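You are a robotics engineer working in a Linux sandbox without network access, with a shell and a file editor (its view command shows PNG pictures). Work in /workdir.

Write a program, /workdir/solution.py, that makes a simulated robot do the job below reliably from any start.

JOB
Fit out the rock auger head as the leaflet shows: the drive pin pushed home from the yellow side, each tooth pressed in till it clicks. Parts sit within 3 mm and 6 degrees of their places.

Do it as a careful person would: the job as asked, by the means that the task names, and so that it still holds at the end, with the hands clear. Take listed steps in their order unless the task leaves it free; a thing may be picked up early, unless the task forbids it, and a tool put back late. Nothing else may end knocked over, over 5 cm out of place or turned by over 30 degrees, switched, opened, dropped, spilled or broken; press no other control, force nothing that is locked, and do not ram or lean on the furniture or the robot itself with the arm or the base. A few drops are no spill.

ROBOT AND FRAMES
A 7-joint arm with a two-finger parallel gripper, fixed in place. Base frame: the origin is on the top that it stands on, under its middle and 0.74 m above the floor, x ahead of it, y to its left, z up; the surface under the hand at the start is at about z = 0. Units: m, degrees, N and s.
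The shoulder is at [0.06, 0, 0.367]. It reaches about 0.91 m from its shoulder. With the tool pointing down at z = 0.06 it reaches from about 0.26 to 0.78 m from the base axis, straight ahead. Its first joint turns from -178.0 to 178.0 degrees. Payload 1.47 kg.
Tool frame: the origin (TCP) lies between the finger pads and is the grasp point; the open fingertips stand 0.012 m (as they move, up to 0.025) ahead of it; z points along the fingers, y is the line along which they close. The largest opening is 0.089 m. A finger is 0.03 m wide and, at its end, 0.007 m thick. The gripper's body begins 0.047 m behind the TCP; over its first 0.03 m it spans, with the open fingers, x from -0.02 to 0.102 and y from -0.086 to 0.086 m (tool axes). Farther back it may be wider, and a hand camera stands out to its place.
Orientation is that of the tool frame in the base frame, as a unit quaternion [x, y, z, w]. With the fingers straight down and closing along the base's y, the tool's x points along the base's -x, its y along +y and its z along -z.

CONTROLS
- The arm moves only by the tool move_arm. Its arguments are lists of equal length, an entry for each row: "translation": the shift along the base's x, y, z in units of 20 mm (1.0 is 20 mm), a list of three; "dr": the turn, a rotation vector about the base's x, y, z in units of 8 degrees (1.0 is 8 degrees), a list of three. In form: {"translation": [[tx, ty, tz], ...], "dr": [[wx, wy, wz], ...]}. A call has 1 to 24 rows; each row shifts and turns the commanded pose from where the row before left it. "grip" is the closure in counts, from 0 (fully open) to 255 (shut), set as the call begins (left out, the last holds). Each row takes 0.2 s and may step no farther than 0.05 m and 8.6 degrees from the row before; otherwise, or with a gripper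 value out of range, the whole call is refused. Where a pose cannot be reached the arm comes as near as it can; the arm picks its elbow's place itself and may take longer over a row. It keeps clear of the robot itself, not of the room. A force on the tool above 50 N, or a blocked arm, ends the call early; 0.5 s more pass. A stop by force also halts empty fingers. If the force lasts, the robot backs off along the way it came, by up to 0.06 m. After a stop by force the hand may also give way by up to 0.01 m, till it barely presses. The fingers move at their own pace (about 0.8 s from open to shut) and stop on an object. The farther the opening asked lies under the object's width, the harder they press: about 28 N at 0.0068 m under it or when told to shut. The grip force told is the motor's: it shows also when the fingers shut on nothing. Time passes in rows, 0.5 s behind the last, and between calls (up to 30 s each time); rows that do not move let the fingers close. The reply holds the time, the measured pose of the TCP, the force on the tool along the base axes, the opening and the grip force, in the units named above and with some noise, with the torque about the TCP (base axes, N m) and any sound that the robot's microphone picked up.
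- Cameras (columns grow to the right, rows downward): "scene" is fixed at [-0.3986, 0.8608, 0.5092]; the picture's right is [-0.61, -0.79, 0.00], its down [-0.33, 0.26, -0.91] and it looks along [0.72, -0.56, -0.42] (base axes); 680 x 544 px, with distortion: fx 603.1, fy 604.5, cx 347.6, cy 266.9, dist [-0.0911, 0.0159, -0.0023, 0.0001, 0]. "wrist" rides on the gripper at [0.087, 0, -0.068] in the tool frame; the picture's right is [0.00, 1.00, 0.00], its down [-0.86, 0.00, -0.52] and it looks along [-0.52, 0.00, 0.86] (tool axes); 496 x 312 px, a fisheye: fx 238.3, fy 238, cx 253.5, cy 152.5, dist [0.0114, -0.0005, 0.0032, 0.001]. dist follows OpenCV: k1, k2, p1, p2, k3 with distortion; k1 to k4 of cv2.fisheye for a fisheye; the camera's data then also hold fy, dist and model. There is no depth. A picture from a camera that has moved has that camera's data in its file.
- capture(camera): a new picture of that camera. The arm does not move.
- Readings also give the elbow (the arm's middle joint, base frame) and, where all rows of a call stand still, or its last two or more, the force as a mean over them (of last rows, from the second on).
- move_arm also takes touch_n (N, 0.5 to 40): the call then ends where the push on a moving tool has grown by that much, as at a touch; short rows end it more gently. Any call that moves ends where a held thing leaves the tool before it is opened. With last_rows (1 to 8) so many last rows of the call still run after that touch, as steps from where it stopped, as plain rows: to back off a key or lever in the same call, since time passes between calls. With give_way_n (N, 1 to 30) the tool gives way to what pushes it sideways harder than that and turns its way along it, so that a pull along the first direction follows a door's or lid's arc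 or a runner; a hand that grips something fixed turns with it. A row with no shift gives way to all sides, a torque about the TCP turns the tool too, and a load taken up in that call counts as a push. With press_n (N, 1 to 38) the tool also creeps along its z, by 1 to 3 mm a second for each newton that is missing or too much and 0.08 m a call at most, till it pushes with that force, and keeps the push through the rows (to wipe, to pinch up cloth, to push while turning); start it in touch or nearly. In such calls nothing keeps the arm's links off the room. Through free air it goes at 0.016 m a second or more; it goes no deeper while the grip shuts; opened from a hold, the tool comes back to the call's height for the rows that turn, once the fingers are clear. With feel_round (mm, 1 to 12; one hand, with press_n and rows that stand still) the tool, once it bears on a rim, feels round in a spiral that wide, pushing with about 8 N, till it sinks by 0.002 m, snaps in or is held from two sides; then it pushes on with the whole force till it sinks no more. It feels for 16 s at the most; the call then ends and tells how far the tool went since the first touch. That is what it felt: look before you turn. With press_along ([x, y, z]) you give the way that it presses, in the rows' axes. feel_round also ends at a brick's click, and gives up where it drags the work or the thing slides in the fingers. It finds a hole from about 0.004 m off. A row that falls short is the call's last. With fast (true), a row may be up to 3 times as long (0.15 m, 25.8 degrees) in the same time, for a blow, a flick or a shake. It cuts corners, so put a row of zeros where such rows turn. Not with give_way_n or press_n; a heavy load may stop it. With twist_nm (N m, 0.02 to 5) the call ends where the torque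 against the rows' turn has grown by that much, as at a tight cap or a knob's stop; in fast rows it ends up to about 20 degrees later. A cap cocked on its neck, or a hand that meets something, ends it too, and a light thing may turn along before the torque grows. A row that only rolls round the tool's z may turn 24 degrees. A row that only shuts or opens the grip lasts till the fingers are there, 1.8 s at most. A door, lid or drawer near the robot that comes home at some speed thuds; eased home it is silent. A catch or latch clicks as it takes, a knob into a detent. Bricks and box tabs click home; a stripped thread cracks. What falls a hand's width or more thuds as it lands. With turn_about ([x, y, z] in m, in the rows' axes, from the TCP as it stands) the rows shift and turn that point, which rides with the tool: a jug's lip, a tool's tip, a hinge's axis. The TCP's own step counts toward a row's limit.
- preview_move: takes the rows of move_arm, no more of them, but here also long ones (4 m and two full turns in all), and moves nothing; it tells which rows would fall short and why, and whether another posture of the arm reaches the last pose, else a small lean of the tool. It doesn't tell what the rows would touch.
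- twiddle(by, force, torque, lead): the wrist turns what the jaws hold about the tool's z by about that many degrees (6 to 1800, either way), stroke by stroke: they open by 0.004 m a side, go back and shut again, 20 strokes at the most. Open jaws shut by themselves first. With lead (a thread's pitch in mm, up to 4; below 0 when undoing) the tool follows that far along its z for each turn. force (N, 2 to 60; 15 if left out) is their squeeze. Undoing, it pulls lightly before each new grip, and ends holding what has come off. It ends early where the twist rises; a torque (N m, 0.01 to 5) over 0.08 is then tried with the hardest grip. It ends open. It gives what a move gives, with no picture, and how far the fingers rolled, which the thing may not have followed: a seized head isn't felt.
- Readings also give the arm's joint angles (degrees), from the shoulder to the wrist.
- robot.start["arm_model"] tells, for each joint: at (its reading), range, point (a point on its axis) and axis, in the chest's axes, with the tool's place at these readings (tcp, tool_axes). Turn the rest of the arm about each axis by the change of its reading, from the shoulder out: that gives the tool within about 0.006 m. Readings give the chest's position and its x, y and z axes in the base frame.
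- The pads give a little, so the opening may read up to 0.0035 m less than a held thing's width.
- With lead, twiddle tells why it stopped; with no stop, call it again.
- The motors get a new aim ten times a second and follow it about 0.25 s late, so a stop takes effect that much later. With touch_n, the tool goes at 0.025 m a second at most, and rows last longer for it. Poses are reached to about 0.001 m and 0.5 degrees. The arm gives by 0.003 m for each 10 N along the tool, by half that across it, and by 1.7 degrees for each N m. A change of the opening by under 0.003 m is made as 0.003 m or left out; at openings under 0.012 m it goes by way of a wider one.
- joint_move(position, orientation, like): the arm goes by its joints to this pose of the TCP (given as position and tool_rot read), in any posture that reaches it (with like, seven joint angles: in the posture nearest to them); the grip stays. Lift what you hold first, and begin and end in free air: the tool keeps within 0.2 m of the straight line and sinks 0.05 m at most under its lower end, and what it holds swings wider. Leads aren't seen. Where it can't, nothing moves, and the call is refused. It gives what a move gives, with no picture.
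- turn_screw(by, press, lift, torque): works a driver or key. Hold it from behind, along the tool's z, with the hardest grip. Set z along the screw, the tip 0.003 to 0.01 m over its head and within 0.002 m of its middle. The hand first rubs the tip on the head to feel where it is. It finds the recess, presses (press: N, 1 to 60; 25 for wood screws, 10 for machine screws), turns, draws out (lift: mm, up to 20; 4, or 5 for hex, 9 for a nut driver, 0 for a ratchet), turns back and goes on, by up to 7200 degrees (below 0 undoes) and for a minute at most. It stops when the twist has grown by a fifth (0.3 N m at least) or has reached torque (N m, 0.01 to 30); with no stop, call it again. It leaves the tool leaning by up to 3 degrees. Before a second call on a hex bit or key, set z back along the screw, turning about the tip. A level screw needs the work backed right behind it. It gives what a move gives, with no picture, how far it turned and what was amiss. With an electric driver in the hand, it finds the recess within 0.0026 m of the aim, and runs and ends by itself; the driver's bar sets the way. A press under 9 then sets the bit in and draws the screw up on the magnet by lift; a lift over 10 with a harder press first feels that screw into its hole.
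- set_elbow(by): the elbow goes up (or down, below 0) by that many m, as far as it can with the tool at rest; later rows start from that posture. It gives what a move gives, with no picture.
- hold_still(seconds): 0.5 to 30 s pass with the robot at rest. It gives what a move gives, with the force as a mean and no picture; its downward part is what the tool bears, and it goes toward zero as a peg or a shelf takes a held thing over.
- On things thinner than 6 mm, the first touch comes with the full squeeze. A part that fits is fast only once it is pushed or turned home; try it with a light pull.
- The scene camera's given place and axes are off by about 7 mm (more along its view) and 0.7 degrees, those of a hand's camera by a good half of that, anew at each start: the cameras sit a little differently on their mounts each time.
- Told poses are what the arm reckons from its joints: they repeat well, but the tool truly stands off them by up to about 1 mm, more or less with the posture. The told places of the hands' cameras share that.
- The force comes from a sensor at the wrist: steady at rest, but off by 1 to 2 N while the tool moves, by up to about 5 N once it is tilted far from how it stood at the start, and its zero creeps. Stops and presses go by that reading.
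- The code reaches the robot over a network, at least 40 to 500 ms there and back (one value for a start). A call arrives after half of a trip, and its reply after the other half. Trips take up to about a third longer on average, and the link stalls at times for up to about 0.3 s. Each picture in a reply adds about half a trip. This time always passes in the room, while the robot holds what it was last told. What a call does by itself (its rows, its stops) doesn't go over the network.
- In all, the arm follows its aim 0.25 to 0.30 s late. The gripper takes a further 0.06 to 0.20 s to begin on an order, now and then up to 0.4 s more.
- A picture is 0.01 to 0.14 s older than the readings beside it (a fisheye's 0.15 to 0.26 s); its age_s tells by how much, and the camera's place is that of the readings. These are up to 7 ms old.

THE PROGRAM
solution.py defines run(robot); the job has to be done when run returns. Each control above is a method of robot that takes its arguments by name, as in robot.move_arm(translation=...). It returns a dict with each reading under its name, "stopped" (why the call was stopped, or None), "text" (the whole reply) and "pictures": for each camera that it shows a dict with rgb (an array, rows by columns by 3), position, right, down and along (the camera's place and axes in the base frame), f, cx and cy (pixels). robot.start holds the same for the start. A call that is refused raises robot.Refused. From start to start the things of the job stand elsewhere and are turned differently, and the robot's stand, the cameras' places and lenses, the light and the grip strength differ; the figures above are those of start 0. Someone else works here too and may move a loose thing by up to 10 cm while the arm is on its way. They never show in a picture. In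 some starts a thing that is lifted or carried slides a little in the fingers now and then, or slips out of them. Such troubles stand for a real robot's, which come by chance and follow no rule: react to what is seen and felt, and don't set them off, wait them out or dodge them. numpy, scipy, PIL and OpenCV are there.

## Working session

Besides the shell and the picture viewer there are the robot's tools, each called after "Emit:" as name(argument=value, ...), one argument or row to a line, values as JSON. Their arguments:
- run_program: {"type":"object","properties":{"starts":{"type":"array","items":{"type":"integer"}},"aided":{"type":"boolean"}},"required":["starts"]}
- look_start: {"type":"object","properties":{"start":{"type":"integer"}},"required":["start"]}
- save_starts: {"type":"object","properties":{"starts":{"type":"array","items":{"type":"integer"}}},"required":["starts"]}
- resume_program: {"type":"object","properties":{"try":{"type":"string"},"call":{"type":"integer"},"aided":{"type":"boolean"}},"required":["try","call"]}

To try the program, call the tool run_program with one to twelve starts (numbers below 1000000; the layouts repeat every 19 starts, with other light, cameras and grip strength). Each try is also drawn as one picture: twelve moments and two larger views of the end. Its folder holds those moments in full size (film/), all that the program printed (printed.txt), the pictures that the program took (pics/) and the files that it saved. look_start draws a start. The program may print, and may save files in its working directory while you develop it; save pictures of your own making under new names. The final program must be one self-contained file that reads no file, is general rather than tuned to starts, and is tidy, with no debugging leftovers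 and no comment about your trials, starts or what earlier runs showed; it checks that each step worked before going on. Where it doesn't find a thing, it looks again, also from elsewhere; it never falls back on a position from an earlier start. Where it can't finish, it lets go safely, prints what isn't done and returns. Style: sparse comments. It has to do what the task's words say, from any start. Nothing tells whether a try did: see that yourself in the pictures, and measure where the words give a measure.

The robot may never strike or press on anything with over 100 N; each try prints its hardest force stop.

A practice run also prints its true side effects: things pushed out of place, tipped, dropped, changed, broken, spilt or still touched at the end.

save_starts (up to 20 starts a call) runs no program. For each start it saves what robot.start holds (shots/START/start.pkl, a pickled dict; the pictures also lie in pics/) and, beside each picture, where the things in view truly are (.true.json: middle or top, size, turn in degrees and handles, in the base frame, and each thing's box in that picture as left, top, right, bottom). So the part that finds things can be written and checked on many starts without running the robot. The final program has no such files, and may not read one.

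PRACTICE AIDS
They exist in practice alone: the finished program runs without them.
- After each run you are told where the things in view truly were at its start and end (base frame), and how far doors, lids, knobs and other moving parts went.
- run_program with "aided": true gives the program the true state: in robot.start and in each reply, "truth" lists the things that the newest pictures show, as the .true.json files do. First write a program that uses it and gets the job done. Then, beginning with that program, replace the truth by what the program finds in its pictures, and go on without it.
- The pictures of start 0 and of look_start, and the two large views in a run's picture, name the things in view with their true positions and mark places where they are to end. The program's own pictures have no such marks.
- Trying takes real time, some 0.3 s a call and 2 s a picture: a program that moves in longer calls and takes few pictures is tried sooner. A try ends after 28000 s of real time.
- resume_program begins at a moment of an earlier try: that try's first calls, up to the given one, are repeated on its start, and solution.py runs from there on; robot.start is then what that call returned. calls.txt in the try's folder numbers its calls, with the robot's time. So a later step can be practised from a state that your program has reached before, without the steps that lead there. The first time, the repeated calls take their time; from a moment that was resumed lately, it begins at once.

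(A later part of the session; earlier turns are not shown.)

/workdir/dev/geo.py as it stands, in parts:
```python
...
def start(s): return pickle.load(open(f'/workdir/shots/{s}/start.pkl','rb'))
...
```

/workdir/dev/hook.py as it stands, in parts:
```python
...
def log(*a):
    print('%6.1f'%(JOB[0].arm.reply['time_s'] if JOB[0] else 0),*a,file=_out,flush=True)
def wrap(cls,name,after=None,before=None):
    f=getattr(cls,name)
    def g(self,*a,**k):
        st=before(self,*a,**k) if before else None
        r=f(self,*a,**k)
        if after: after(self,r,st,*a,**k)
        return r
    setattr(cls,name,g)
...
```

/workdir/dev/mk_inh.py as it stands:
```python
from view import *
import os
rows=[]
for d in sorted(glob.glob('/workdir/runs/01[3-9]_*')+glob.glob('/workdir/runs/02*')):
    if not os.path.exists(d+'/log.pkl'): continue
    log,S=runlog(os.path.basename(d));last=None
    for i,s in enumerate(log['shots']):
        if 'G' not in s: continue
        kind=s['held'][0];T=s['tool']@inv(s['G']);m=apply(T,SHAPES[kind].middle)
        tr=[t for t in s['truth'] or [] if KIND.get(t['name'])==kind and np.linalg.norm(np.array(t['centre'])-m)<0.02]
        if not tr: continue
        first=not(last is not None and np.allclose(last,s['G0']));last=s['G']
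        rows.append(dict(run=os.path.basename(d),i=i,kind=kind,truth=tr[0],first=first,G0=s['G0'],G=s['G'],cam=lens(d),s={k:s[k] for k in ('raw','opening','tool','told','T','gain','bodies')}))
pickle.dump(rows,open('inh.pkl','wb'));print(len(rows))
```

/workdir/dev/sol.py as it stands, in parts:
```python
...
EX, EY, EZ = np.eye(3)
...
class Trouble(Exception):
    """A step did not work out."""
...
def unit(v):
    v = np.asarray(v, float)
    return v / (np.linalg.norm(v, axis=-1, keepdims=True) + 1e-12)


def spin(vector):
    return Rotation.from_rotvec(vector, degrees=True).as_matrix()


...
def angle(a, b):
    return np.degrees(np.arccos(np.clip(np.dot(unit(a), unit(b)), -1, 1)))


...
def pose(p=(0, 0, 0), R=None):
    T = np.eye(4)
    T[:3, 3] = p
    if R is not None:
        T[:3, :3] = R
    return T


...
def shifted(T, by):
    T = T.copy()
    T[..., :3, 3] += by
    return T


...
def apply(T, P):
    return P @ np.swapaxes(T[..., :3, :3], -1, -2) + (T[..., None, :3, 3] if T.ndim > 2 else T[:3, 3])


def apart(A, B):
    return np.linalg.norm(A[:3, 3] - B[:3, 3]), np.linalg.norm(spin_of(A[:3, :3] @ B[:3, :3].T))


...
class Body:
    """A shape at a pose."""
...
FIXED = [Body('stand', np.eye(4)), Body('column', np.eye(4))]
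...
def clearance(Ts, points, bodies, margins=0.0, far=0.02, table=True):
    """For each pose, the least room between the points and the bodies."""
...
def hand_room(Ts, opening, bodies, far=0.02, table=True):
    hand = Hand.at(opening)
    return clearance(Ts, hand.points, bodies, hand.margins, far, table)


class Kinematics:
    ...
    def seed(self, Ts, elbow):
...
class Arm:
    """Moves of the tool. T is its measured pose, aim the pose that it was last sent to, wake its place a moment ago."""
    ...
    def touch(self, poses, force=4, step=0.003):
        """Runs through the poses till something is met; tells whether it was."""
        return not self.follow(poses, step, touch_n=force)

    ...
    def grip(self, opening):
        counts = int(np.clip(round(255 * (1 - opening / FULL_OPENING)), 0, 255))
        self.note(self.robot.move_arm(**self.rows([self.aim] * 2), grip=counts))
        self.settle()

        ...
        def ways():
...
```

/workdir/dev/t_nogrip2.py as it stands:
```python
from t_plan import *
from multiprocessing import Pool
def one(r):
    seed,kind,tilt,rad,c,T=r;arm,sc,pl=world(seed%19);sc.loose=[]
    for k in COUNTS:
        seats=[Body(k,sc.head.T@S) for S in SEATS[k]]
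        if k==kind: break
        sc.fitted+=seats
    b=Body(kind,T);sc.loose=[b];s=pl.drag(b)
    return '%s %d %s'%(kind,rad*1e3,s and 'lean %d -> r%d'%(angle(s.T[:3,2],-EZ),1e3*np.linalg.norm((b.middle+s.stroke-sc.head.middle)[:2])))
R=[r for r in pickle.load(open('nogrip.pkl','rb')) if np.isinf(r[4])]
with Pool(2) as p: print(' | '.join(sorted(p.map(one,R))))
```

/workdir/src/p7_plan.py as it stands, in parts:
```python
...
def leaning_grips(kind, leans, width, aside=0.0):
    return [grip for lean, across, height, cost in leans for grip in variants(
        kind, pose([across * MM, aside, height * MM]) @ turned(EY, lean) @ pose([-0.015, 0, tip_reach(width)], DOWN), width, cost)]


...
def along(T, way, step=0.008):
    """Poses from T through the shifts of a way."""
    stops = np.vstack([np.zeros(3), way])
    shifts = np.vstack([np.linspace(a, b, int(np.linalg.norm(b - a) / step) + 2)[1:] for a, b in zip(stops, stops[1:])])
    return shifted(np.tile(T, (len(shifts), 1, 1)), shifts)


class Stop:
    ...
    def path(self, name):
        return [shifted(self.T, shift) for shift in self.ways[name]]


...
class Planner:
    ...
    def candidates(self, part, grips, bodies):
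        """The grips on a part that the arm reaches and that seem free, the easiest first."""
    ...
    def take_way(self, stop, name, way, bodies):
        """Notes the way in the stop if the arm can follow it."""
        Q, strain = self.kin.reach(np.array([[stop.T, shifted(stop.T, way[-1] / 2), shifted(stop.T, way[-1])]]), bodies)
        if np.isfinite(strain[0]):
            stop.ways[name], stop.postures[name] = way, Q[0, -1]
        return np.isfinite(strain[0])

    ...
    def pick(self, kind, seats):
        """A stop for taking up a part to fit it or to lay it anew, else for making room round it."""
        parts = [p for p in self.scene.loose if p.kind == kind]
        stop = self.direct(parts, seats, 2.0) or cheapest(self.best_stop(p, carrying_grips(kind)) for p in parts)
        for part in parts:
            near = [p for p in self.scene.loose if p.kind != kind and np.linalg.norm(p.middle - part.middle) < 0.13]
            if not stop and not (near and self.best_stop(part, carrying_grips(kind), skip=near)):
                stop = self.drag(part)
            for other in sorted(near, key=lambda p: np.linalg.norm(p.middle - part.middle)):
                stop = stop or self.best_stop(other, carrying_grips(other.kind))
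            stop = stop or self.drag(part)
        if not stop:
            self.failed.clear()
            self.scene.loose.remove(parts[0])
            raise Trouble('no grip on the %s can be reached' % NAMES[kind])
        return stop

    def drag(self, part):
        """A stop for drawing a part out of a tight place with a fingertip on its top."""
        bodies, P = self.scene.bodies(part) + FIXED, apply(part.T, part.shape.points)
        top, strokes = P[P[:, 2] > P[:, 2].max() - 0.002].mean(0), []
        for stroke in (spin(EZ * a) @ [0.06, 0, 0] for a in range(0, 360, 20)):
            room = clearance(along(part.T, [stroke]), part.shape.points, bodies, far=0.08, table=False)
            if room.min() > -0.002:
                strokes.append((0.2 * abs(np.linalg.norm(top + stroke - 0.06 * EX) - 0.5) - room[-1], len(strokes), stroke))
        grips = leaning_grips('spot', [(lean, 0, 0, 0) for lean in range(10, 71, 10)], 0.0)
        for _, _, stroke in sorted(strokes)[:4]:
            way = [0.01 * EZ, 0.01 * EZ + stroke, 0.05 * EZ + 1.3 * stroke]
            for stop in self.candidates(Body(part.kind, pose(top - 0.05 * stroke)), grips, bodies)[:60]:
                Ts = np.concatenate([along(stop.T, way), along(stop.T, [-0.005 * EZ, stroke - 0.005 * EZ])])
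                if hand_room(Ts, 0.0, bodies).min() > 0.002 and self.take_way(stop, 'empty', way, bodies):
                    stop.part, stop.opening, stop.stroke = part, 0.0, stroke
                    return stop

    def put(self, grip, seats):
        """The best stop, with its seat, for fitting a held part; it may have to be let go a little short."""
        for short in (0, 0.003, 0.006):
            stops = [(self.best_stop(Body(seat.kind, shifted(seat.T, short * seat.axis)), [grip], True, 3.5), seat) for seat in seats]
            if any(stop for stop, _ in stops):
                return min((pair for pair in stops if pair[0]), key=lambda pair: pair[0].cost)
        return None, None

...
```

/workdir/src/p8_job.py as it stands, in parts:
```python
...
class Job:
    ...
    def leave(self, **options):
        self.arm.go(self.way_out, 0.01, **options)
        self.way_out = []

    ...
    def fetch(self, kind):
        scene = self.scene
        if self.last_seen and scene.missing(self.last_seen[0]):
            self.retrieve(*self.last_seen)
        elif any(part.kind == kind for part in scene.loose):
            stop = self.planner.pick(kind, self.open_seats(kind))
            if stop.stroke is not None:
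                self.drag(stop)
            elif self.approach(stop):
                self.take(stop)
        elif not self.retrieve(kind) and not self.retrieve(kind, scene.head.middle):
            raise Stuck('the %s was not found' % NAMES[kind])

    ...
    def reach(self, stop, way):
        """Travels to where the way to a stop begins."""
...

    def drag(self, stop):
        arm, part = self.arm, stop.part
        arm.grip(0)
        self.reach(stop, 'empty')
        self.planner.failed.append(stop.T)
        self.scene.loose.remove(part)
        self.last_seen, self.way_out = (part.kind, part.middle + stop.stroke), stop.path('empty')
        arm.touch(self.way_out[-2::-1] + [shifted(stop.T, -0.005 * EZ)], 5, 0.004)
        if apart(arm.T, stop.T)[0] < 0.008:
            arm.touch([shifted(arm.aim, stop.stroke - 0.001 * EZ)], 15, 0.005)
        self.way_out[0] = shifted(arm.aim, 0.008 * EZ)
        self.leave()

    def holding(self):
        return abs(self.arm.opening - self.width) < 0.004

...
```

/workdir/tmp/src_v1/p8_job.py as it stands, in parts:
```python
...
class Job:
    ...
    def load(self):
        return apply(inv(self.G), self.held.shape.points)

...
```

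```bash
cd /workdir/src; python3 - <<'EOF'
import re
s=open('p7_plan.py').read()
a=s.index('    def drag(self, part):');b=s.index('    def put(self, grip, seats):')
s=s[:a]+'''    def sweep(self, part):
        """A stop behind a part, for pushing it out of a tight place with the shut fingers."""
        bodies, P, strokes = self.scene.bodies(part) + FIXED, apply(part.T, part.shape.points), []
        for stroke in (spin(EZ * a) @ [0.08, 0, 0] for a in range(0, 360, 20)):
            room = clearance(along(part.T, [stroke]), part.shape.points, bodies, far=0.08, table=False)
            if room.min() > -0.002:
                strokes.append((0.2 * abs(np.linalg.norm(part.middle + stroke - 0.06 * EX) - 0.5) - room[-1], len(strokes), stroke))
        grips = leaning_grips('tip', [(lean, 0, 0, 0) for lean in range(10, 81, 10)], 0.0)
        for (_, _, stroke), aside in itertools.product(sorted(strokes), (0, -0.012, 0.012)):
            ahead = unit(stroke)
            spot = part.middle - ahead * (((part.middle - P) @ ahead).max() + 0.018) + aside * np.cross(EZ, ahead)
            for stop in self.candidates(Body(part.kind, pose([*spot[:2], 0.003])), grips, bodies + [part])[:40]:
                back = -stop.T[:3, 2]
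                for way in ([0.06 * back], [0.04 * unit(back * [1, 1, 0]), 0.1 * unit(back * [1, 1, 0.5])]):
                    if (hand_room(along(stop.T, [stroke, *(stroke + way)]), 0.0, bodies).min() > 0.0015
                            and hand_room(along(stop.T, way), 0.0, bodies + [part]).min() > 0.0015
                            and self.take_way(stop, 'empty', way, bodies)):
                        stop.part, stop.stroke = part, stroke
                        return stop

'''+s[b:]
s=s.replace('self.drag(part)','self.sweep(part)')
open('p7_plan.py','w').write(s)
s=open('p8_job.py').read()
a=s.index('    def drag(self, stop):');b=s.index('    def holding(self):')
s=s[:a]+'''    def sweep(self, stop):
        arm, part = self.arm, stop.part
        arm.grip(0)
        self.reach(stop, 'empty')
        self.planner.failed.append(stop.T)
        self.scene.loose.remove(part)
        self.last_seen, self.way_out = (part.kind, part.middle + stop.stroke), stop.path('empty')
        arm.touch(self.way_out[-2::-1] + [stop.T], 6, 0.005)
        if apart(arm.T, stop.T)[0] < 0.004:
            arm.touch([shifted(arm.aim, stop.stroke)], 10, 0.005)
            self.way_out = [shifted(arm.aim, shift) for shift in stop.ways['empty']]
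        self.leave()

'''+s[b:]
s=s.replace('self.drag(stop)','self.sweep(stop)')
open('p8_job.py','w').write(s)
EOF
cd ../dev; ./build.sh; sed -i 's/pl.drag(b)/pl.sweep(b)/' t_nogrip2.py; time python3 t_nogrip2.py
cat >> hook.py <<'EOF'
wrap(Job,'sweep',None,lambda self,stop: log('SWEEP',stop.part.kind,stop.part.middle,stop.stroke,'lean %d'%angle(stop.T[:3,2],-EZ)))
EOF
cat > x_drop.py <<'EOF'

# ---- dev: forced drops near the head
import random
RNG=random.Random(); DROPS=[0]
_go=Arm.go
def _go2(self,poses,step=0.02,**k):
    j=JOB[0]
    if DROPS[0]==0 and RNG.random()<2: RNG.seed(int(abs(self.robot.start['pictures']['wrist']['rgb'][:50,:50].sum())));DROPS[0]=1
    if j.held and step==0.04 and j.holding() and DROPS[0]<=NDROP and RNG.random()<PDROP:
        r=[np.linalg.norm((T[:3,3]-j.scene.head.middle)[:2]) for T in poses]
        near=[i for i,v in enumerate(r) if v<0.15]
        if near:
            i=RNG.choice(near);DROPS[0]+=1
            _go(self,poses[:i+1],step,**k);log('FORCED DROP',j.held.kind,'r%.0f'%(r[i]*1e3),self.T[:3,3])
            self.grip(self.opening+0.012);self.grip(0)
            raise Trouble('a move was cut short')
    return _go(self,poses,step,**k)
Arm.go=_go2
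NDROP,PDROP=3,0.35
EOF
./mk.sh x_drop.py; cat ctx.sh
```

```text
collar 104 lean 50 -> r167 | collar 106 lean 60 -> r168 | collar 108 lean 60 -> r169 | collar 113 lean 40 -> r177 | collar 117 lean 60 -> r191 | collar 118 lean 60 -> r187 | collar 119 lean 30 -> r130 | collar 122 lean 30 -> r127 | collar 124 lean 30 -> r142 | collar 127 lean 30 -> r155 | collar 99 lean 50 -> r155 | pilot 123 lean 30 -> r177 | pilot 126 lean 40 -> r189 | pilot 130 lean 30 -> r196 | pilot 134 lean 40 -> r194 | pilot 137 lean 40 -> r198 | pin 103 None | pin 103 lean 30 -> r126 | pin 105 lean 30 -> r140 | pin 106 lean 50 -> r130 | pin 106 lean 60 -> r165 | pin 110 lean 60 -> r186 | pin 115 lean 40 -> r133 | pin 116 lean 50 -> r186 | pin 116 lean 60 -> r196 | pin 121 lean 50 -> r183 | pin 126 lean 60 -> r206 | pin 128 lean 60 -> r198 | pin 132 lean 40 -> r184 | pin 134 lean 40 -> r204 | pin 144 lean 30 -> r147 | pin 145 lean 30 -> r153 | pin 92 lean 60 -> r142 | sleeve 100 lean 50 -> r124 | sleeve 102 lean 50 -> r149 | sleeve 103 None | sleeve 104 lean 40 -> r151 | sleeve 104 lean 60 -> r157 | sleeve 110 lean 30 -> r148 | sleeve 114 lean 30 -> r129 | sleeve 127 lean 50 -> r205 | tooth 101 lean 60 -> r172 | tooth 104 None | tooth 108 lean 40 -> r161 | tooth 110 lean 50 -> r186 | tooth 121 lean 50 -> r190 | tooth 127 lean 40 -> r164 | tooth 127 lean 40 -> r198 | tooth 143 lean 20 -> r136 | tooth 86 None | tooth 95 lean 50 -> r119 | tooth 95 lean 60 -> r144 | tooth 99 lean 50 -> r142
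#!/bin/bash
# usage: ctx.sh run before after [pattern]
grep -v "head shift\|press 1.5\|home True" /workdir/runs/$1/log.txt | sed 's/<run_path>.Trouble: //; s/; the commanded.*one//; s/; the commanded[^[]*//; s/array//g; s/stopped in //' | grep -B$2 -A$3 "${4:-RECOVER\|ABANDON\|CRASH\|examined}" | cut -c1-150
real	1m20.382s
user	2m35.535s
sys	0m2.586s
```

Emit:
run_program(
  starts=[0,3,8,9,10,11],
  aided=true,
)

```text
start 0: the program ran to its end; ended at 515 s after 222 calls; force stops 0; side effects: none; picture: runs/015_start0/film.png
truly, at the start (base frame, m): wear sleeve middle [0.159, 0.555, 0.019], turned 27.0 degrees; wear sleeve middle [0.233, 0.683, 0.019], turned 161.0 degrees; wear sleeve middle [0.427, 0.619, 0.019], turned -117.0 degrees; wear sleeve middle [0.345, 0.678, 0.019], turned -144.0 degrees; wear collar middle [0.156, 0.406, 0.005], turned -79.0 degrees; pilot point middle [0.239, 0.458, 0.043], turned -66.0 degrees; drive pin middle [0.182, 0.285, 0.007], turned -84.0 degrees; bullet tooth middle [0.341, 0.073, 0.013], turned 46.0 degrees; bullet tooth middle [0.449, 0.267, 0.014], turned -167.0 degrees; bullet tooth middle [0.381, 0.243, 0.013], turned 63.0 degrees; bullet tooth middle [0.202, 0.193, 0.014], turned -67.0 degrees; leaflet middle [0.63, 0.363, 0.133], turned -83.0 degrees
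truly, at the end (base frame, m): wear sleeve middle [0.159, 0.555, 0.019], turned 27.0 degrees; wear sleeve middle [0.233, 0.683, 0.019], turned 161.0 degrees; wear sleeve middle [0.427, 0.619, 0.019], turned -117.0 degrees; wear sleeve middle [0.373, 0.849, 0.015], turned -171.0 degrees; wear collar middle [0.36, 0.401, 0.097], turned -99.0 degrees; pilot point middle [0.293, 1.078, 0.019], turned -95.0 degrees; drive pin middle [0.182, 0.285, 0.007], turned -84.0 degrees; bullet tooth middle [0.341, 0.073, 0.013], turned 46.0 degrees; bullet tooth middle [0.449, 0.267, 0.014], turned -167.0 degrees; bullet tooth middle [0.381, 0.243, 0.013], turned 63.0 degrees; bullet tooth middle [0.202, 0.193, 0.014], turned -67.0 degrees; leaflet middle [0.63, 0.363, 0.133], turned -83.0 degrees
Setback: a move was cut short
Setback: no grip on the pilot point can be reached
Setback: no grip on the pilot point can be reached
Setback: no grip on the pilot point can be reached
Setback: no grip on the pilot point can be reached
Setback: no grip on the pilot point can be reached
Setback: no grip on the pilot point can be reached
Setback: no grip on the pilot point can be reached
Setback: no grip on the pilot point can be reached
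Setback: no grip on the pilot point can be reached
Setback: no grip on the pilot point can be reached
Setback: no grip on the pilot point can be reached
Stopped: too many setbacks
Not done: 1 x pilot point, 1 x drive pin, 4 x wear sleeve, 4 x tooth

start 3: the program ran to its end; ended at 796 s after 358 calls; force stops 0; side effects: none; picture: runs/015_start3/film.png
truly, at the start (base frame, m): wear sleeve middle [0.48, 0.164, 0.019], turned 149.0 degrees; wear sleeve middle [0.818, 0.257, 0.019], turned 57.0 degrees; wear sleeve middle [0.569, 0.274, 0.019], turned -127.0 degrees; wear sleeve middle [0.573, 0.412, 0.019], turned -36.0 degrees; wear collar middle [0.711, 0.229, 0.005], turned -155.0 degrees; pilot point middle [0.44, 0.218, 0.043], turned 153.0 degrees; drive pin middle [0.37, 0.033, 0.007], turned -132.0 degrees; bullet tooth middle [0.413, 0.135, 0.014], turned -138.0 degrees; bullet tooth middle [0.308, 0.051, 0.014], turned -54.0 degrees; bullet tooth middle [0.271, -0.044, 0.014], turned -105.0 degrees; bullet tooth middle [0.51, -0.173, 0.014], turned -55.0 degrees
truly, at the end (base frame, m): wear sleeve middle [0.555, 0.006, 0.111], turned -54.0 degrees; wear sleeve middle [0.591, 0.122, 0.111], turned 145.0 degrees; wear sleeve middle [0.648, 0.107, 0.111], turned -33.0 degrees; wear sleeve middle [0.498, 0.021, 0.111], turned 72.0 degrees; wear collar middle [0.573, 0.064, 0.097], turned 130.0 degrees; pilot point middle [0.573, 0.063, 0.145], turned -135.0 degrees; drive pin middle [0.567, 0.069, 0.122], turned -135.0 degrees; bullet tooth middle [0.644, 0.117, 0.138], turned -112.0 degrees; bullet tooth middle [0.582, 0.127, 0.138], turned -42.0 degrees; bullet tooth middle [0.564, 0.001, 0.138], turned -98.0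 degrees; bullet tooth middle [0.502, 0.011, 0.138], turned 140.0 degrees; leaflet middle [0.805, -0.098, 0.133], turned -128.0 degrees
The auger head is fitted out.

start 8: the program ran to its end; ended at 1266 s after 685 calls; force stops 0; side effects: ah tooth2 on the floor; picture: runs/015_start8/film.png
truly, at the start (base frame, m): wear sleeve middle [0.727, 0.328, 0.019], turned 71.0 degrees; wear sleeve middle [0.692, 0.256, 0.019], turned 4.0 degrees; wear sleeve middle [0.69, 0.171, 0.019], turned 39.0 degrees; wear sleeve middle [0.575, 0.349, 0.019], turned 143.0 degrees; wear collar middle [0.599, 0.268, 0.005], turned 56.0 degrees; pilot point middle [0.461, 0.265, 0.043], turned -136.0 degrees; drive pin middle [0.335, 0.187, 0.007], turned -129.0 degrees; bullet tooth middle [0.363, 0.047, 0.013], turned 58.0 degrees; bullet tooth middle [0.398, 0.015, 0.013], turned 88.0 degrees; bullet tooth middle [0.385, 0.201, 0.014], turned -122.0 degrees; bullet tooth middle [0.292, 0.084, 0.014], turned -97.0 degrees
truly, at the end (base frame, m): wear sleeve middle [0.556, 0.158, 0.111], turned -174.0 degrees; wear sleeve middle [0.462, 0.056, 0.111], turned -85.0 degrees; wear sleeve middle [0.613, 0.142, 0.111], turned 137.0 degrees; wear sleeve middle [0.519, 0.041, 0.111], turned 67.0 degrees; wear collar middle [0.537, 0.098, 0.097], turned 83.0 degrees; pilot point middle [0.538, 0.099, 0.145], turned 45.0 degrees; drive pin middle [0.532, 0.105, 0.122], turned -135.0 degrees; bullet tooth middle [0.466, 0.047, 0.138], turned 127.0 degrees; bullet tooth middle [0.546, 0.162, 0.138], turned -14.0 degrees; bullet tooth middle [0.608, 0.152, 0.138], turned -83.0 degrees; leaflet middle [0.805, -0.021, 0.133], turned -135.0 degrees
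Setback: a move was cut short
Setback: a move was cut short
Setback: a move was cut short
Setback: the arm cannot go that way
Stopped: the tooth was not found
Not done: 1 x tooth

start 9: the program ran to its end; ended at 1447 s after 605 calls; force stops 0; side effects: ah sleeve1 was dropped, not set down; ah pilot was dropped, not set down; ah sleeve3 was dropped, not set down; picture: runs/015_start9/film.png
truly, at the start (base frame, m): wear sleeve middle [0.382, 0.602, 0.019], turned -146.0 degrees; wear sleeve middle [0.324, 0.498, 0.019], turned -158.0 degrees; wear sleeve middle [0.244, 0.675, 0.019], turned -31.0 degrees; wear sleeve middle [0.451, 0.483, 0.019], turned 158.0 degrees; wear collar middle [0.21, 0.455, 0.005], turned 164.0 degrees; pilot point middle [0.159, 0.542, 0.043], turned -94.0 degrees; drive pin middle [0.23, 0.263, 0.007], turned -121.0 degrees; bullet tooth middle [0.218, 0.02, 0.014], turned -124.0 degrees; bullet tooth middle [0.218, 0.359, 0.014], turned 55.0 degrees; bullet tooth middle [0.397, 0.214, 0.014], turned 29.0 degrees
truly, at the end (base frame, m): wear sleeve middle [0.337, 0.266, 0.111], turned 27.0 degrees; wear sleeve middle [0.332, 0.404, 0.111], turned -9.0 degrees; wear sleeve middle [0.383, 0.433, 0.111], turned -55.0 degrees; wear sleeve middle [0.425, 0.438, 0.015], turned -29.0 degrees; wear collar middle [0.36, 0.35, 0.097], turned 84.0 degrees; pilot point middle [0.36, 0.35, 0.145], turned -89.0 degrees; drive pin middle [0.352, 0.35, 0.122], turned -89.0 degrees; bullet tooth middle [0.218, 0.02, 0.014], turned -124.0 degrees; bullet tooth middle [0.218, 0.359, 0.014], turned 55.0 degrees; bullet tooth middle [0.473, 0.124, 0.014], turned 170.0 degrees; bullet tooth middle [0.397, 0.214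, 0.014], turned 29.0 degrees; leaflet middle [0.66, 0.362, 0.133], turned -95.0 degrees
Setback: a move was cut short
Setback: a move was cut short
Setback: a move was cut short
Setback: no grip on the wear sleeve can be reached
Setback: no grip on the wear sleeve can be reached
Setback: no grip on the wear sleeve can be reached
Setback: no grip on the wear sleeve can be reached
Setback: no grip on the wear sleeve can be reached
Setback: no grip on the wear sleeve can be reached
Setback: no grip on the wear sleeve can be reached
Setback: no grip on the wear sleeve can be reached
Setback: no grip on the wear sleeve can be reached
Setback: no grip on the wear sleeve can be reached
Setback: no grip on the wear sleeve can be reached
Setback: no grip on the wear sleeve can be reached
Setback: no grip on the wear sleeve can be reached
Setback: no grip on the wear sleeve can be reached
Setback: no grip on the wear sleeve can be reached
Setback: no grip on the wear sleeve can be reached
Setback: no grip on the wear sleeve can be reached
Setback: no grip on the wear sleeve can be reached
Setback: no grip on the wear sleeve can be reached
Setback: no grip on the wear sleeve can be reached
Setback: no grip on the wear sleeve can be reached
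Setback: no grip on the wear sleeve can be reached
Stopped: too many setbacks
Not done: 1 x wear sleeve, 4 x tooth

start 10: the program ran to its end; ended at 2064 s after 1037 calls; force stops 0; side effects: ah tooth2 on the floor; picture: runs/015_start10/film.png
truly, at the start (base frame, m): wear sleeve middle [0.381, 0.125, 0.019], turned 61.0 degrees; wear sleeve middle [0.194, -0.039, 0.019], turned -103.0 degrees; wear sleeve middle [0.226, -0.224, 0.019], turned -143.0 degrees; wear sleeve middle [0.357, -0.292, 0.019], turned -157.0 degrees; wear collar middle [0.338, 0.057, 0.005], turned -64.0 degrees; pilot point middle [0.244, -0.094, 0.043], turned -55.0 degrees; drive pin middle [0.32, -0.389, 0.007], turned -27.0 degrees; bullet tooth middle [0.47, -0.299, 0.014], turned -172.0 degrees; bullet tooth middle [0.726, -0.405, 0.014], turned 139.0 degrees; bullet tooth middle [0.275, -0.305, 0.014], turned 108.0 degrees; bullet tooth middle [0.563, -0.183, 0.014], turned 162.0 degrees
truly, at the end (base frame, m): 
Setback: a move was cut short
Setback: a move was cut short
Setback: a move was cut short
Stopped: the tooth was not found
Not done: 1 x tooth

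start 11: the program ran to its end; ended at 1139 s after 577 calls; force stops 0; side effects: none; picture: runs/015_start11/film.png
truly, at the start (base frame, m): wear sleeve middle [0.411, -0.37, 0.019], turned 124.0 degrees; wear sleeve middle [0.387, -0.287, 0.019], turned 25.0 degrees; wear sleeve middle [0.273, -0.358, 0.019], turned -174.0 degrees; wear sleeve middle [0.503, -0.287, 0.019], turned 77.0 degrees; wear collar middle [0.358, -0.015, 0.005], turned 49.0 degrees; pilot point middle [0.378, -0.129, 0.043], turned -100.0 degrees; drive pin middle [0.613, -0.217, 0.007], turned 19.0 degrees; bullet tooth middle [0.822, -0.233, 0.013], turned -152.0 degrees; bullet tooth middle [0.673, -0.044, 0.014], turned -139.0 degrees; bullet tooth middle [0.648, -0.37, 0.014], turned 102.0 degrees; bullet tooth middle [0.716, -0.319, 0.014], turned -177.0 degrees; leaflet middle [0.491, 0.153, 0.133], turned 1.0 degrees
truly, at the end (base frame, m): wear sleeve middle [0.584, -0.162, 0.111], turned -10.0 degrees; wear sleeve middle [0.416, -0.117, 0.111], turned -84.0 degrees; wear sleeve middle [0.554, -0.111, 0.111], turned 114.0 degrees; wear sleeve middle [0.446, -0.168, 0.111], turned 94.0 degrees; wear collar middle [0.5, -0.139, 0.097], turned 168.0 degrees; pilot point middle [0.5, -0.139, 0.145], turned 0.0 degrees; drive pin middle [0.5, -0.148, 0.122], turned -180.0 degrees; bullet tooth middle [0.588, -0.153, 0.138], turned -124.0 degrees; bullet tooth middle [0.551, -0.102, 0.138], turned -89.0 degrees; bullet tooth middle [0.449, -0.178, 0.138], turned -15.0 degrees; bullet tooth middle [0.413, -0.127, 0.138], turned 170.0 degrees; leaflet middle [0.491, 0.153, 0.133], turned 1.0 degrees
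Setback: a move was cut short
Setback: a move was cut short
Setback: a move was cut short
Setback: the drive pin did not go in
Setback: the drive pin is not in its seat
The auger head is fitted out.
```

```bash
cd /workdir/dev; for s in 0 8 9 10 11; do echo == $s; grep "FORCED\|SEARCHED\|SWEEP\|HEARD.*thud\|examined\|ABANDON\|END" /workdir/runs/015_start$s/log.txt | sed 's/array//g' | cut -c1-190 | head -14; done
```

```text
== 0
  98.1 FORCED DROP pilot r121 [0.26 0.47 0.24]
  99.5    HEARD thud
 129.8 SEARCHED ('pilot', ([0.22, 0.5 , 0.17])) True #16 [(([0.29, 1.08, 0.02]), 90)]
 167.4 SEARCHED ('pilot', None) True #19 [(([0.29, 1.07, 0.02]), 90)]
 204.1 SEARCHED ('pilot', None) True #22 [(([0.29, 1.07, 0.02]), 90)]
 240.2 SEARCHED ('pilot', None) True #25 [(([0.29, 1.07, 0.02]), 90)]
 276.7 SEARCHED ('pilot', None) True #28 [(([0.29, 1.07, 0.02]), 90)]
 313.3 SEARCHED ('pilot', None) True #31 [(([0.29, 1.07, 0.02]), 90)]
 350.2 SEARCHED ('pilot', None) True #34 [(([0.29, 1.07, 0.02]), 90)]
 386.6 SEARCHED ('pilot', None) True #37 [(([0.29, 1.07, 0.02]), 90)]
 423.1 SEARCHED ('pilot', None) True #40 [(([0.29, 1.07, 0.02]), 90)]
 460.3 SEARCHED ('pilot', None) True #43 [(([0.29, 1.07, 0.02]), 90)]
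 496.9 SEARCHED ('pilot', None) True #46 [(([0.29, 1.07, 0.02]), 90)]
 514.4 END ['1 x pilot point', '1 x drive pin', '4 x wear sleeve', '4 x tooth'] cpu 169
== 8
  67.0 FORCED DROP collar r90 [0.58 0.18 0.24]
  68.3    HEARD thud
  94.2    examined ('collar', ([0.01, 0.24, 0.  ])) #12 []
 106.3    examined ('collar', ([0.1 , 0.34, 0.  ])) #15 []
 129.2 SEARCHED ('collar', ([0.6 , 0.24, 0.14])) True #18 [(([0.59, 0.46, 0.01]), 0)]
 215.8 FORCED DROP pilot r73 [0.52 0.17 0.23]
 219.9    HEARD thud
 220.8    HEARD thud
 226.8 SEARCHED ('pilot', ([0.48, 0.24, 0.16])) True #27 [(([0.26, 0.17, 0.02]), 90)]
 255.9 FORCED DROP pilot r1 [0.54 0.1  0.24]
 288.8 SEARCHED ('pilot', ([0.46, 0.16, 0.21])) True #33 [(([0.38, 0.21, 0.04]), 0)]
1028.7 SEARCHED ('tooth', ([0.4 , 0.01, 0.01])) False #105 []
1131.6 SEARCHED ('tooth', None) False #120 []
1259.7 SEARCHED ('tooth', ([0.54, 0.1 , 0.07])) False #139 []
== 9
  98.2 FORCED DROP pilot r113 [0.29 0.44 0.23]
  99.4    HEARD thud
 109.1 SEARCHED ('pilot', ([0.22, 0.51, 0.18])) True #13 [(([0.3 , 0.46, 0.04]), 0)]
 358.0 FORCED DROP sleeve r68 [0.42 0.32 0.24]
 359.5    HEARD thud
 399.6    examined ('sleeve', ([0.43, 0.44, 0.  ])) #42 [(([0.42, 0.44, 0.02]), 79)]
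 399.6 SEARCHED ('sleeve', ([0.44, 0.41, 0.24])) True #42 [(([0.32, 0.5 , 0.02]), 0), (([0.42, 0.44, 0.02]), 79)]
 423.7 FORCED DROP sleeve r42 [0.4  0.37 0.32]
 425.0    HEARD thud
 454.9 SEARCHED ('sleeve', ([0.38, 0.41, 0.31])) True #48 [(([0.43, 0.44, 0.02]), 79), (([0.54, 0.16, 0.02]), 79)]
 558.7 SEARCHED ('sleeve', ([0.54, 0.16, 0.02])) True #57 [(([0.42, 0.44, 0.02]), 79)]
 602.1 SEARCHED ('sleeve', None) True #60 [(([0.42, 0.44, 0.02]), 79)]
 644.8 SEARCHED ('sleeve', None) True #63 [(([0.42, 0.44, 0.02]), 79)]
 688.4 SEARCHED ('sleeve', None) True #66 [(([0.42, 0.44, 0.02]), 79)]
== 10
  81.5 FORCED DROP collar r91 [ 0.4  -0.08  0.23]
  93.8 SEARCHED ('collar', ([0.38, 0.02, 0.17])) True #9 [(([ 0.48, -0.04,  0.01]), 0)]
 179.9 FORCED DROP pilot r26 [ 0.38 -0.19  0.21]
 211.4 SEARCHED ('pilot', ([ 0.34, -0.25,  0.25])) True #19 [(([ 0.24, -0.04,  0.02]), 90)]
 360.9 FORCED DROP pin r146 [ 0.31 -0.29  0.25]
 362.3    HEARD thud
 365.0    HEARD thud
 373.2 SEARCHED ('pin', ([ 0.31, -0.37,  0.31])) True #34 [(([ 0.16, -0.32,  0.01]), 86)]
 875.5 SEARCHED ('tooth', ([ 0.36, -0.38,  0.01])) False #79 [(([ 0.47, -0.3 ,  0.01]), 93), (([ 0.73, -0.41,  0.01]), 93), (([ 0.36, -0.38,  0.01]), 93)]
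1073.6 SEARCHED ('tooth', ([ 0.36, -0.38,  0.01])) False #100 [(([ 0.47, -0.3 ,  0.01]), 93), (([ 0.73, -0.41,  0.01]), 93)]
1240.5 SEARCHED ('tooth', ([ 0.38, -0.38,  0.01])) False #120 [(([ 0.73, -0.41,  0.01]), 93), (([ 0.38, -0.38,  0.01]), 93)]
1447.6 SEARCHED ('tooth', ([ 0.38, -0.38,  0.01])) False #141 [(([ 0.73, -0.41,  0.01]), 93)]
1620.4 SEARCHED ('tooth', ([ 0.38, -0.38,  0.01])) False #161 [(([ 0.38, -0.38,  0.01]), 93)]
1795.2 SEARCHED ('tooth', ([ 0.38, -0.38,  0.01])) False #181 []
== 11
 178.7 FORCED DROP pin r147 [ 0.6  -0.25  0.3 ]
 180.1    HEARD thud, thud, thud
 190.8 SEARCHED ('pin', ([ 0.62, -0.25,  0.19])) True #18 [(([ 0.66, -0.29,  0.01]), 86)]
 213.8 FORCED DROP pin r120 [ 0.53 -0.26  0.14]
 226.2 SEARCHED ('pin', ([ 0.63, -0.32,  0.12])) True #21 [(([ 0.58, -0.45,  0.01]), 86)]
 254.4 FORCED DROP pin r106 [ 0.51 -0.25  0.15]
 280.0    examined ('pin', ([ 0.93, -0.72,  0.  ])) #27 []
 361.5 SEARCHED ('pin', ([ 0.53, -0.27,  0.15])) True #39 [(([ 0.47, -0.2 ,  0.07]), 81)]
 504.4 SEARCHED ('pin', ([ 0.5 , -0.15,  0.12])) True #50 [(([ 0.37, -0.28,  0.01]), 86)]
1138.1 END [] cpu 76
```

View /workdir/runs/015_start9/film.png

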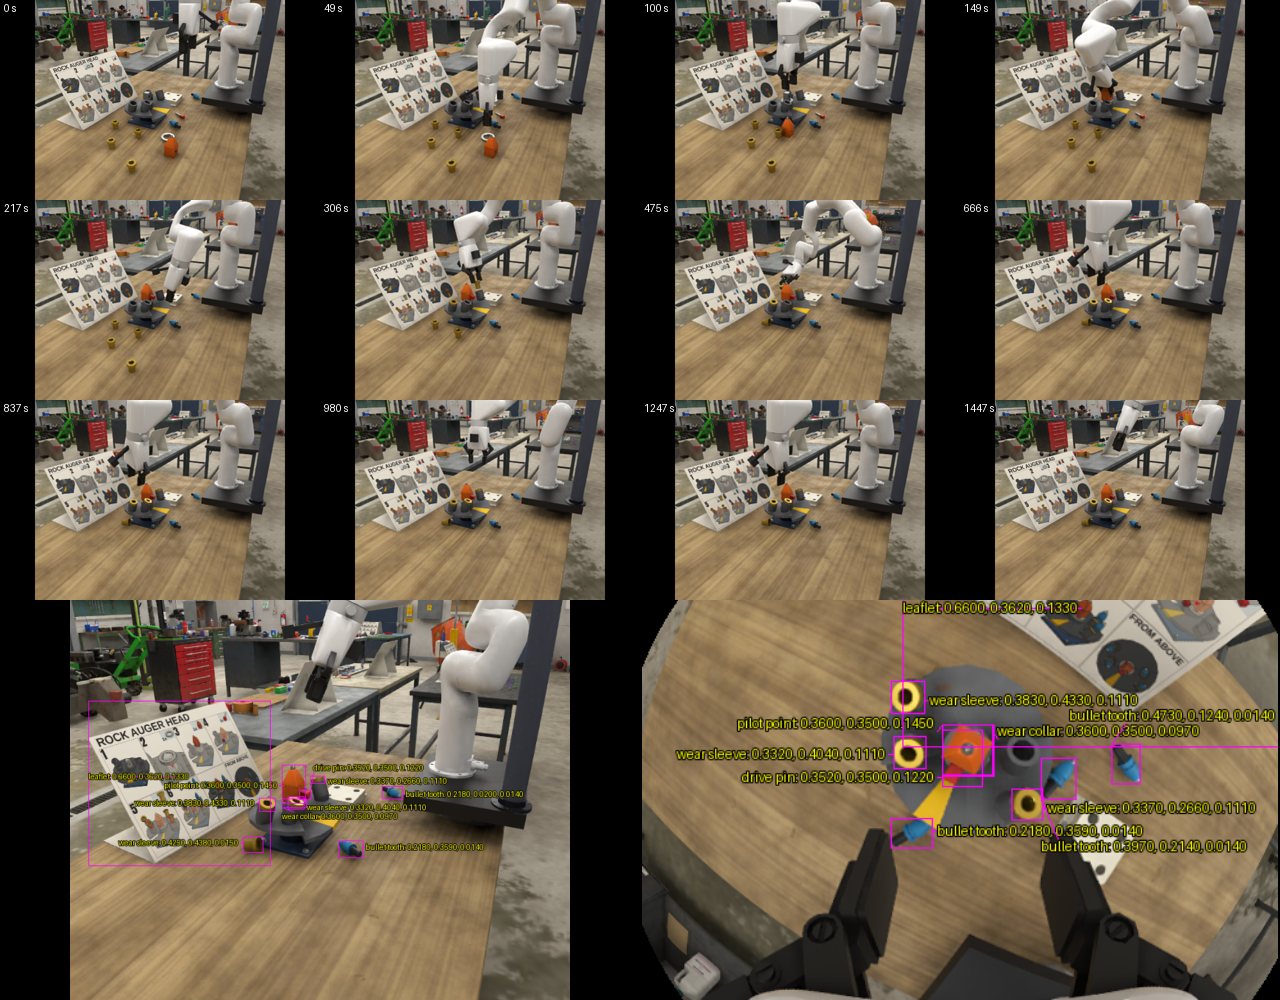

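```bash
cd /workdir/dev; f(){ grep -v "head shift\|press 1.5\|home True" /workdir/runs/$1/log.txt | sed 's/<run_path>.Trouble: //; s/; the commanded.*one//; s/; the commanded[^[]*//; s/array//g; s/stopped in //' | awk -v a=$2 -v b=$3 '$1>=a && $1<=b' | cut -c1-170; }; f 015_start8 800 1030; echo; f 015_start10 660 1080; cat view.py
```

```text
 800.3    HEARD snap
 800.3    press 38  p[ 0.3 -0.4 -0.1] r[ 2.  -0.8 -0.1] F[-2. -4. 39.] w0.0
 804.8 PICK tooth [0.4  0.01 0.01] lean 75s w28 cost 2.0
 831.4    looked #81 True 0.0mm 0.0deg  2
 843.4    in hand #82 [ 0.3 -0.4  0.5] [-0.   0.2  0.1] 0.49 43 w27.1
 843.4 SETDOWN (([0.58, 0.34, 0.02]), np.float64(0.1))
 843.4 RECOVER the arm cannot go that way
 846.9 SETDOWN (([0.58, 0.34, 0.02]), np.float64(0.1))
 858.5    in hand #83 [ 0.  -0.4 -0.1] [-0.  -0.3  0.1] 0.56 48 w27.1
 864.7    touch (3, 0.004) True 4.0
 870.1 PICK tooth [0.58 0.34 0.01] lean 60s w25 cost 0.5
 875.1    looked #85 True 0.3mm 0.4deg  2
 887.1    in hand #86 [ 0.4 -0.2  0.5] [-0.   0.4  0. ] 0.67 63 w26.0
 887.1 INSERT tooth 7 cost 0.4 short 0
 893.5    in hand #87 [-0.1  0.  -0. ] [-0. -0.  0.] 0.50 48 w26.0
 898.2    touch True p[ 0.2 -0.3  1.4] r[-0.2  0.2  0.3] F[ 1. -0.  1.] w26.0
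 901.3    HEARD snap
 901.3    press 25  p[-0.2 -0.5 -1. ] r[-0.1 -2.2  0.7] F[ 2.  2. 25.] w26.0
 909.1    standing tooth #88 0.7
 909.1 PICK tooth [0.4  0.01 0.01] lean 75s w15 cost 1.5
 917.3    looked #89 False 0.0mm 0.0deg GONE 0
1028.7 SEARCHED ('tooth', ([0.4 , 0.01, 0.01])) False #105 []

 667.2    in hand #56 [-1.1  0.3 -0.8] [-0.  -0.6  0. ] 0.89 51 w34.0
 667.2 INSERT sleeve 5 cost 0.0 short 3
 675.9    in hand #57 [0.  0.2 0.1] [ 0.  0. -0.] 0.79 48 w34.0
 679.0    touch True p[-0.1 -0.1 28.5] r[-0.   0.   0.1] F[ 0.  0. -1.] w34.0
 682.8    press 10  p[-0.1  0.3  2.1] r[-0.3 -0.3  0.2] F[0. 1. 8.] w34.0
 690.2    standing sleeve #58 None
 690.2    home False
 690.2 DRIVE sleeve 5
 705.5    touch True p[-0.9 -0.2  0.4] r[ 0.2 -0.1 -0.1] F[-0.  0.  0.] w0.0
 709.3    press 20  p[-0.7 -0.7  0.2] r[-0.4 -0.1 -0.3] F[-3.  4. 20.] w0.0
 714.0 PICK tooth [ 0.56 -0.18  0.01] lean 90t w28 cost 0.3
 726.4    looked #60 True 2.2mm 2.7deg  3
 739.0    in hand #61 [ 0.2 -0.1  0. ] [-0.   0.8 -0.1] 0.68 52 w27.8
 739.0 SETDOWN (([ 0.36, -0.38,  0.02]), np.float64(0.0))
 746.9    in hand #62 [-0.5  0.2 -0.3] [-0.   1.2 -0.1] 0.81 63 w27.8
 753.1    touch (3, 0.004) True 4.8
 875.5 SEARCHED ('tooth', ([ 0.36, -0.38,  0.01])) False #79 [(([ 0.47, -0.3 ,  0.01]), 93), (([ 0.73, -0.41,  0.01]), 93), (([ 0.36, -0.38,  0.01]), 93)]
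 875.5 PICK tooth [ 0.36 -0.38  0.01] lean 60t w25 cost 0.5
 894.5    looked #80 True 0.5mm 1.2deg  3
 907.5    in hand #81 [-0.3  0.1 -0.3] [0.  1.1 0. ] 0.39 23 w25.9
 907.5 INSERT tooth 9 cost 0.3 short 0
 918.6    in hand #82 [0.4 0.2 0.3] [-0.   0.2 -0. ] 0.47 28 w25.9
 923.4    touch True p[-0.2 -0.1  1.6] r[ 0.1 -0.4  0. ] F[ 0. -0.  0.] w25.9
 926.6    press 25  p[-1.3 -1.2  0.6] r[ 0.2 -2.1  0.7] F[-1.  2. 24.] w25.9
 934.0    standing tooth #83 3.8
 934.0    home False
 934.0 DRIVE tooth 9
 945.1    touch True p[-0.4 -0.1  1.7] r[-0.3 -0.  -0.2] F[ 0. -0.  1.] w0.0
 949.0    HEARD snap
 949.0    press 38  p[-0.6 -0.1  0.3] r[-0.6  0.2  0. ] F[-2.  3. 37.] w0.0
1073.6 SEARCHED ('tooth', ([ 0.36, -0.38,  0.01])) False #100 [(([ 0.47, -0.3 ,  0.01]), 93), (([ 0.73, -0.41,  0.01]), 93)]
1073.6 PICK tooth [ 0.47 -0.3   0.01] lean 120s w25 cost 0.8
from data import *
def runlog(d):
    d=glob.glob('/workdir/runs/'+d)[0];log=pickle.load(open(d+'/log.pkl','rb'));cam=lens(d)
    return log,[mkshot(s,cam,None,log['shots'][-1]['gain']) for s in log['shots']]
def zoom(s,P,half=40,k=5,bodies=()):
    uv=s.project(np.asarray(P)).round().astype(int);off=uv-half
    big=cv2.copyMakeBorder(u8(s),400,400,400,400,0)
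    c=cv2.resize(big[off[1]+400:off[1]+400+2*half,off[0]+400:off[0]+400+2*half],None,fx=k,fy=k,interpolation=cv2.INTER_CUBIC)
    for b in bodies: draw(c,s,b,(0,255,0),k,off)
    return c
```

```bash
cd /workdir/dev; cat > t_tr.py <<'EOF'
import pickle,sys,numpy as np
np.set_printoptions(precision=3,suppress=True)
d,name,a,b=sys.argv[1],sys.argv[2],float(sys.argv[3]),float(sys.argv[4])
log=pickle.load(open('/workdir/runs/%s/log.pkl'%d,'rb'));last=None
for i,s in enumerate(log['shots']):
    if a<=s['t']<=b and s['truth']:
        v=[tuple(np.round(t['middle'],2)) for t in s['truth'] if name in t['name']]
        print(i,int(s['t']),' '.join('(%.2f %.2f %.2f)'%p for p in v))
EOF
python3 t_tr.py 015_start8 tooth 20 300 | awk 'NF>2' | sed -n '1,3p;9,22p'; echo; python3 t_tr.py 015_start10 tooth 0 420 | awk 'NF>2' | sed -n '1,3p;16,40p'; echo; for d in /workdir/runs/01[0-4]_start*; do grep -H -A3 "RECOVER.*\(slipped\|cut short\)" $d/log.txt | grep "RECOVER\|SEARCHED" | sed 's/.*runs.//; s/.log.txt//; s/array//g; s/<run_path>.Trouble: //' | cut -c1-170; done | head -40
```

```text
013_start0: 312.5 RECOVER a move was cut short (stopped in row 5: the held thing left the tool; the commanded pose is now the measured one)
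013_start0- 319.5 SEARCHED ('sleeve', ([0.27, 0.74, 0.09])) True #36 [([0.29, 0.75, 0.02])]
013_start0: 462.6 RECOVER a move was cut short (stopped in row 10: the held thing left the tool; the commanded pose is now the measured one)
013_start0- 469.2 SEARCHED ('tooth', ([0.38, 0.04, 0.11])) True #51 [([0.38, 0.24, 0.01]), ([0.2 , 0.19, 0.01]), ([0.4 , 0.03, 0.01])]
013_start0: 568.6 RECOVER a move was cut short (stopped in row 4: the held thing left the tool; the commanded pose is now the measured one)
013_start0- 576.1 SEARCHED ('tooth', ([0.13, 0.53, 0.06])) True #62 [([0.38, 0.24, 0.01]), ([0.16, 0.52, 0.01])]
013_start1: 255.4 RECOVER a move was cut short (stopped in row 13: the held thing left the tool; the commanded pose is now the measured one)
013_start1- 268.1 SEARCHED ('sleeve', ([ 0.45, -0.22,  0.13])) True #29 [([ 0.31, -0.13,  0.02]), ([ 0.76, -0.3 ,  0.02]), ([ 0.52, -0.24,  0.02])]
013_start2: 327.4 RECOVER a move was cut short (stopped in row 11: the held thing left the tool; the commanded pose is now the measured one)
013_start2: 338.1 RECOVER the wear sleeve has slipped out
013_start2- 355.2 SEARCHED ('sleeve', ([0.45, 0.42, 0.18])) True #38 [([0.3 , 0.39, 0.03])]
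014_start1: 169.0 RECOVER a move was cut short
014_start1- 175.0 SEARCHED ('pin', ([ 0.26, -0.22,  0.12])) True #18 [(([ 0.38, -0.16,  0.01]), 86)]
014_start1: 482.5 RECOVER a move was cut short
014_start1- 497.2 SEARCHED ('tooth', ([ 0.33, -0.2 ,  0.04])) True #45 [(([ 0.55, -0.37,  0.01]), 93), (([ 0.09, -0.19,  0.01]), 93), (([ 0.21, -0.12,  0.01]), 93), (([ 0
014_start1: 660.1 RECOVER a move was cut short
014_start1- 667.7 SEARCHED ('tooth', ([ 0.55, -0.19,  0.05])) True #60 [(([ 0.55, -0.37,  0.01]), 93), (([ 0.55, -0.16,  0.01]), 93)]
014_start5: 613.7 RECOVER a move was cut short
014_start5- 621.6 SEARCHED ('tooth', ([0.24, 0.43, 0.07])) True #59 [(([0.3 , 0.11, 0.01]), 93), (([0.21, 0.43, 0.01]), 93)]
014_start6: 183.3 RECOVER a move was cut short
014_start6- 189.4 SEARCHED ('pin', ([0.6 , 0.27, 0.17])) True #21 [(([0.67, 0.24, 0.01]), 86)]
014_start7: 733.2 RECOVER a move was cut shortTraceback (most recent call last):
  File "/workdir/dev/t_tr.py", line 7, in <module>
    v=[tuple(np.round(t['middle'],2)) for t in s['truth'] if name in t['name']]
                      ~^^^^^^^^^^
KeyError: 'middle'
Traceback (most recent call last):
  File "/workdir/dev/t_tr.py", line 7, in <module>
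    v=[tuple(np.round(t['middle'],2)) for t in s['truth'] if name in t['name']]
                      ~^^^^^^^^^^
KeyError: 'middle'
```

```bash
cd /workdir/dev; python3 - <<'EOF'
import pickle
log=pickle.load(open('/workdir/runs/015_start8/log.pkl','rb'));print(log['shots'][3]['truth'][0])
EOF
grep -n "truth" t_inh.py mk_inh.py | head -3
```

```text
{'name': 'wear sleeve', 'centre': [0.727, 0.328, 0.019], 'size': [0.034, 0.034, 0.037], 'yaw': 71.0, 'tilt': 0, 'foot_top_z': [0.0, 0.037]}
t_inh.py:7:    T=r['s']['tool']@inv(G);e=(apply(T,SHAPES[r['kind']].middle)-r['truth']['centre'])@r['s']['tool'][:3,:3]*1e3
t_inh.py:8:    return np.r_[e,angle(T[:3,2],EZ)-r['truth']['tilt']]
mk_inh.py:10:        tr=[t for t in s['truth'] or [] if KIND.get(t['name'])==kind and np.linalg.norm(np.array(t['centre'])-m)<0.02]
```

```bash
cd /workdir/dev; sed -i "s/t\['middle'\]/t['centre']/" t_tr.py; python3 t_tr.py 015_start8 tooth 20 300 | awk 'NF>2' | sed -n '1,2p;17,27p'; echo; python3 t_tr.py 015_start10 tooth 0 420 | awk 'NF>2' | tail -9
```

```text
4 23 (0.36 0.05 0.01) (0.40 0.02 0.01) (0.38 0.20 0.01) (0.29 0.08 0.01)
5 27 (0.36 0.05 0.01) (0.40 0.02 0.01) (0.38 0.20 0.01) (0.29 0.08 0.01)
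20 153 (0.36 0.05 0.01) (0.40 0.02 0.01) (0.38 0.20 0.01) (0.29 0.08 0.01)
21 158 (0.36 0.05 0.01) (0.40 0.02 0.01) (0.38 0.20 0.01) (0.29 0.08 0.01)
22 170 (0.36 0.05 0.01) (0.40 0.02 0.01) (0.38 0.20 0.01) (0.29 0.08 0.01)
23 182 (0.36 0.05 0.01) (0.40 0.02 0.01) (0.38 0.20 0.01) (0.29 0.08 0.01)
24 192 (0.36 0.05 0.01) (0.40 0.02 0.01) (0.38 0.20 0.01) (0.29 0.08 0.01)
25 199 (0.36 0.05 0.01) (0.40 0.02 0.01) (0.38 0.20 0.01) (0.29 0.08 0.01)
26 212 (0.36 0.05 0.01) (0.40 0.02 0.01) (0.38 0.20 0.01) (0.29 0.08 0.01)
27 226 (0.36 0.05 0.01) (0.40 0.02 0.01) (0.21 0.60 -0.73) (0.29 0.08 0.01)
28 236 (0.36 0.05 0.01) (0.40 0.02 0.01) (0.21 0.60 -0.73) (0.29 0.08 0.01)
29 249 (0.36 0.05 0.01) (0.40 0.02 0.01) (0.21 0.60 -0.73) (0.29 0.08 0.01)
30 269 (0.36 0.05 0.01) (0.40 0.02 0.01) (0.21 0.60 -0.73) (0.29 0.08 0.01)

29 316 (0.47 -0.30 0.01) (0.73 -0.40 0.01) (0.28 -0.30 0.01) (0.56 -0.18 0.01)
30 324 (0.47 -0.30 0.01) (0.73 -0.40 0.01) (0.28 -0.30 0.01) (0.56 -0.18 0.01)
31 335 (0.47 -0.30 0.01) (0.73 -0.40 0.01) (0.28 -0.30 0.01) (0.56 -0.18 0.01)
32 343 (0.47 -0.30 0.01) (0.73 -0.40 0.01) (0.28 -0.30 0.01) (0.56 -0.18 0.01)
33 356 (0.47 -0.30 0.01) (0.73 -0.40 0.01) (0.28 -0.30 0.01) (0.56 -0.18 0.01)
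34 373 (0.47 -0.30 0.01) (0.73 -0.40 0.01) (0.38 -0.06 -0.73) (0.56 -0.18 0.01)
35 383 (0.47 -0.30 0.01) (0.73 -0.40 0.01) (0.38 -0.06 -0.73) (0.56 -0.18 0.01)
36 396 (0.47 -0.30 0.01) (0.73 -0.40 0.01) (0.38 -0.06 -0.73) (0.56 -0.18 0.01)
37 401 (0.47 -0.30 0.01) (0.73 -0.40 0.01) (0.38 -0.06 -0.73) (0.56 -0.18 0.01)
```

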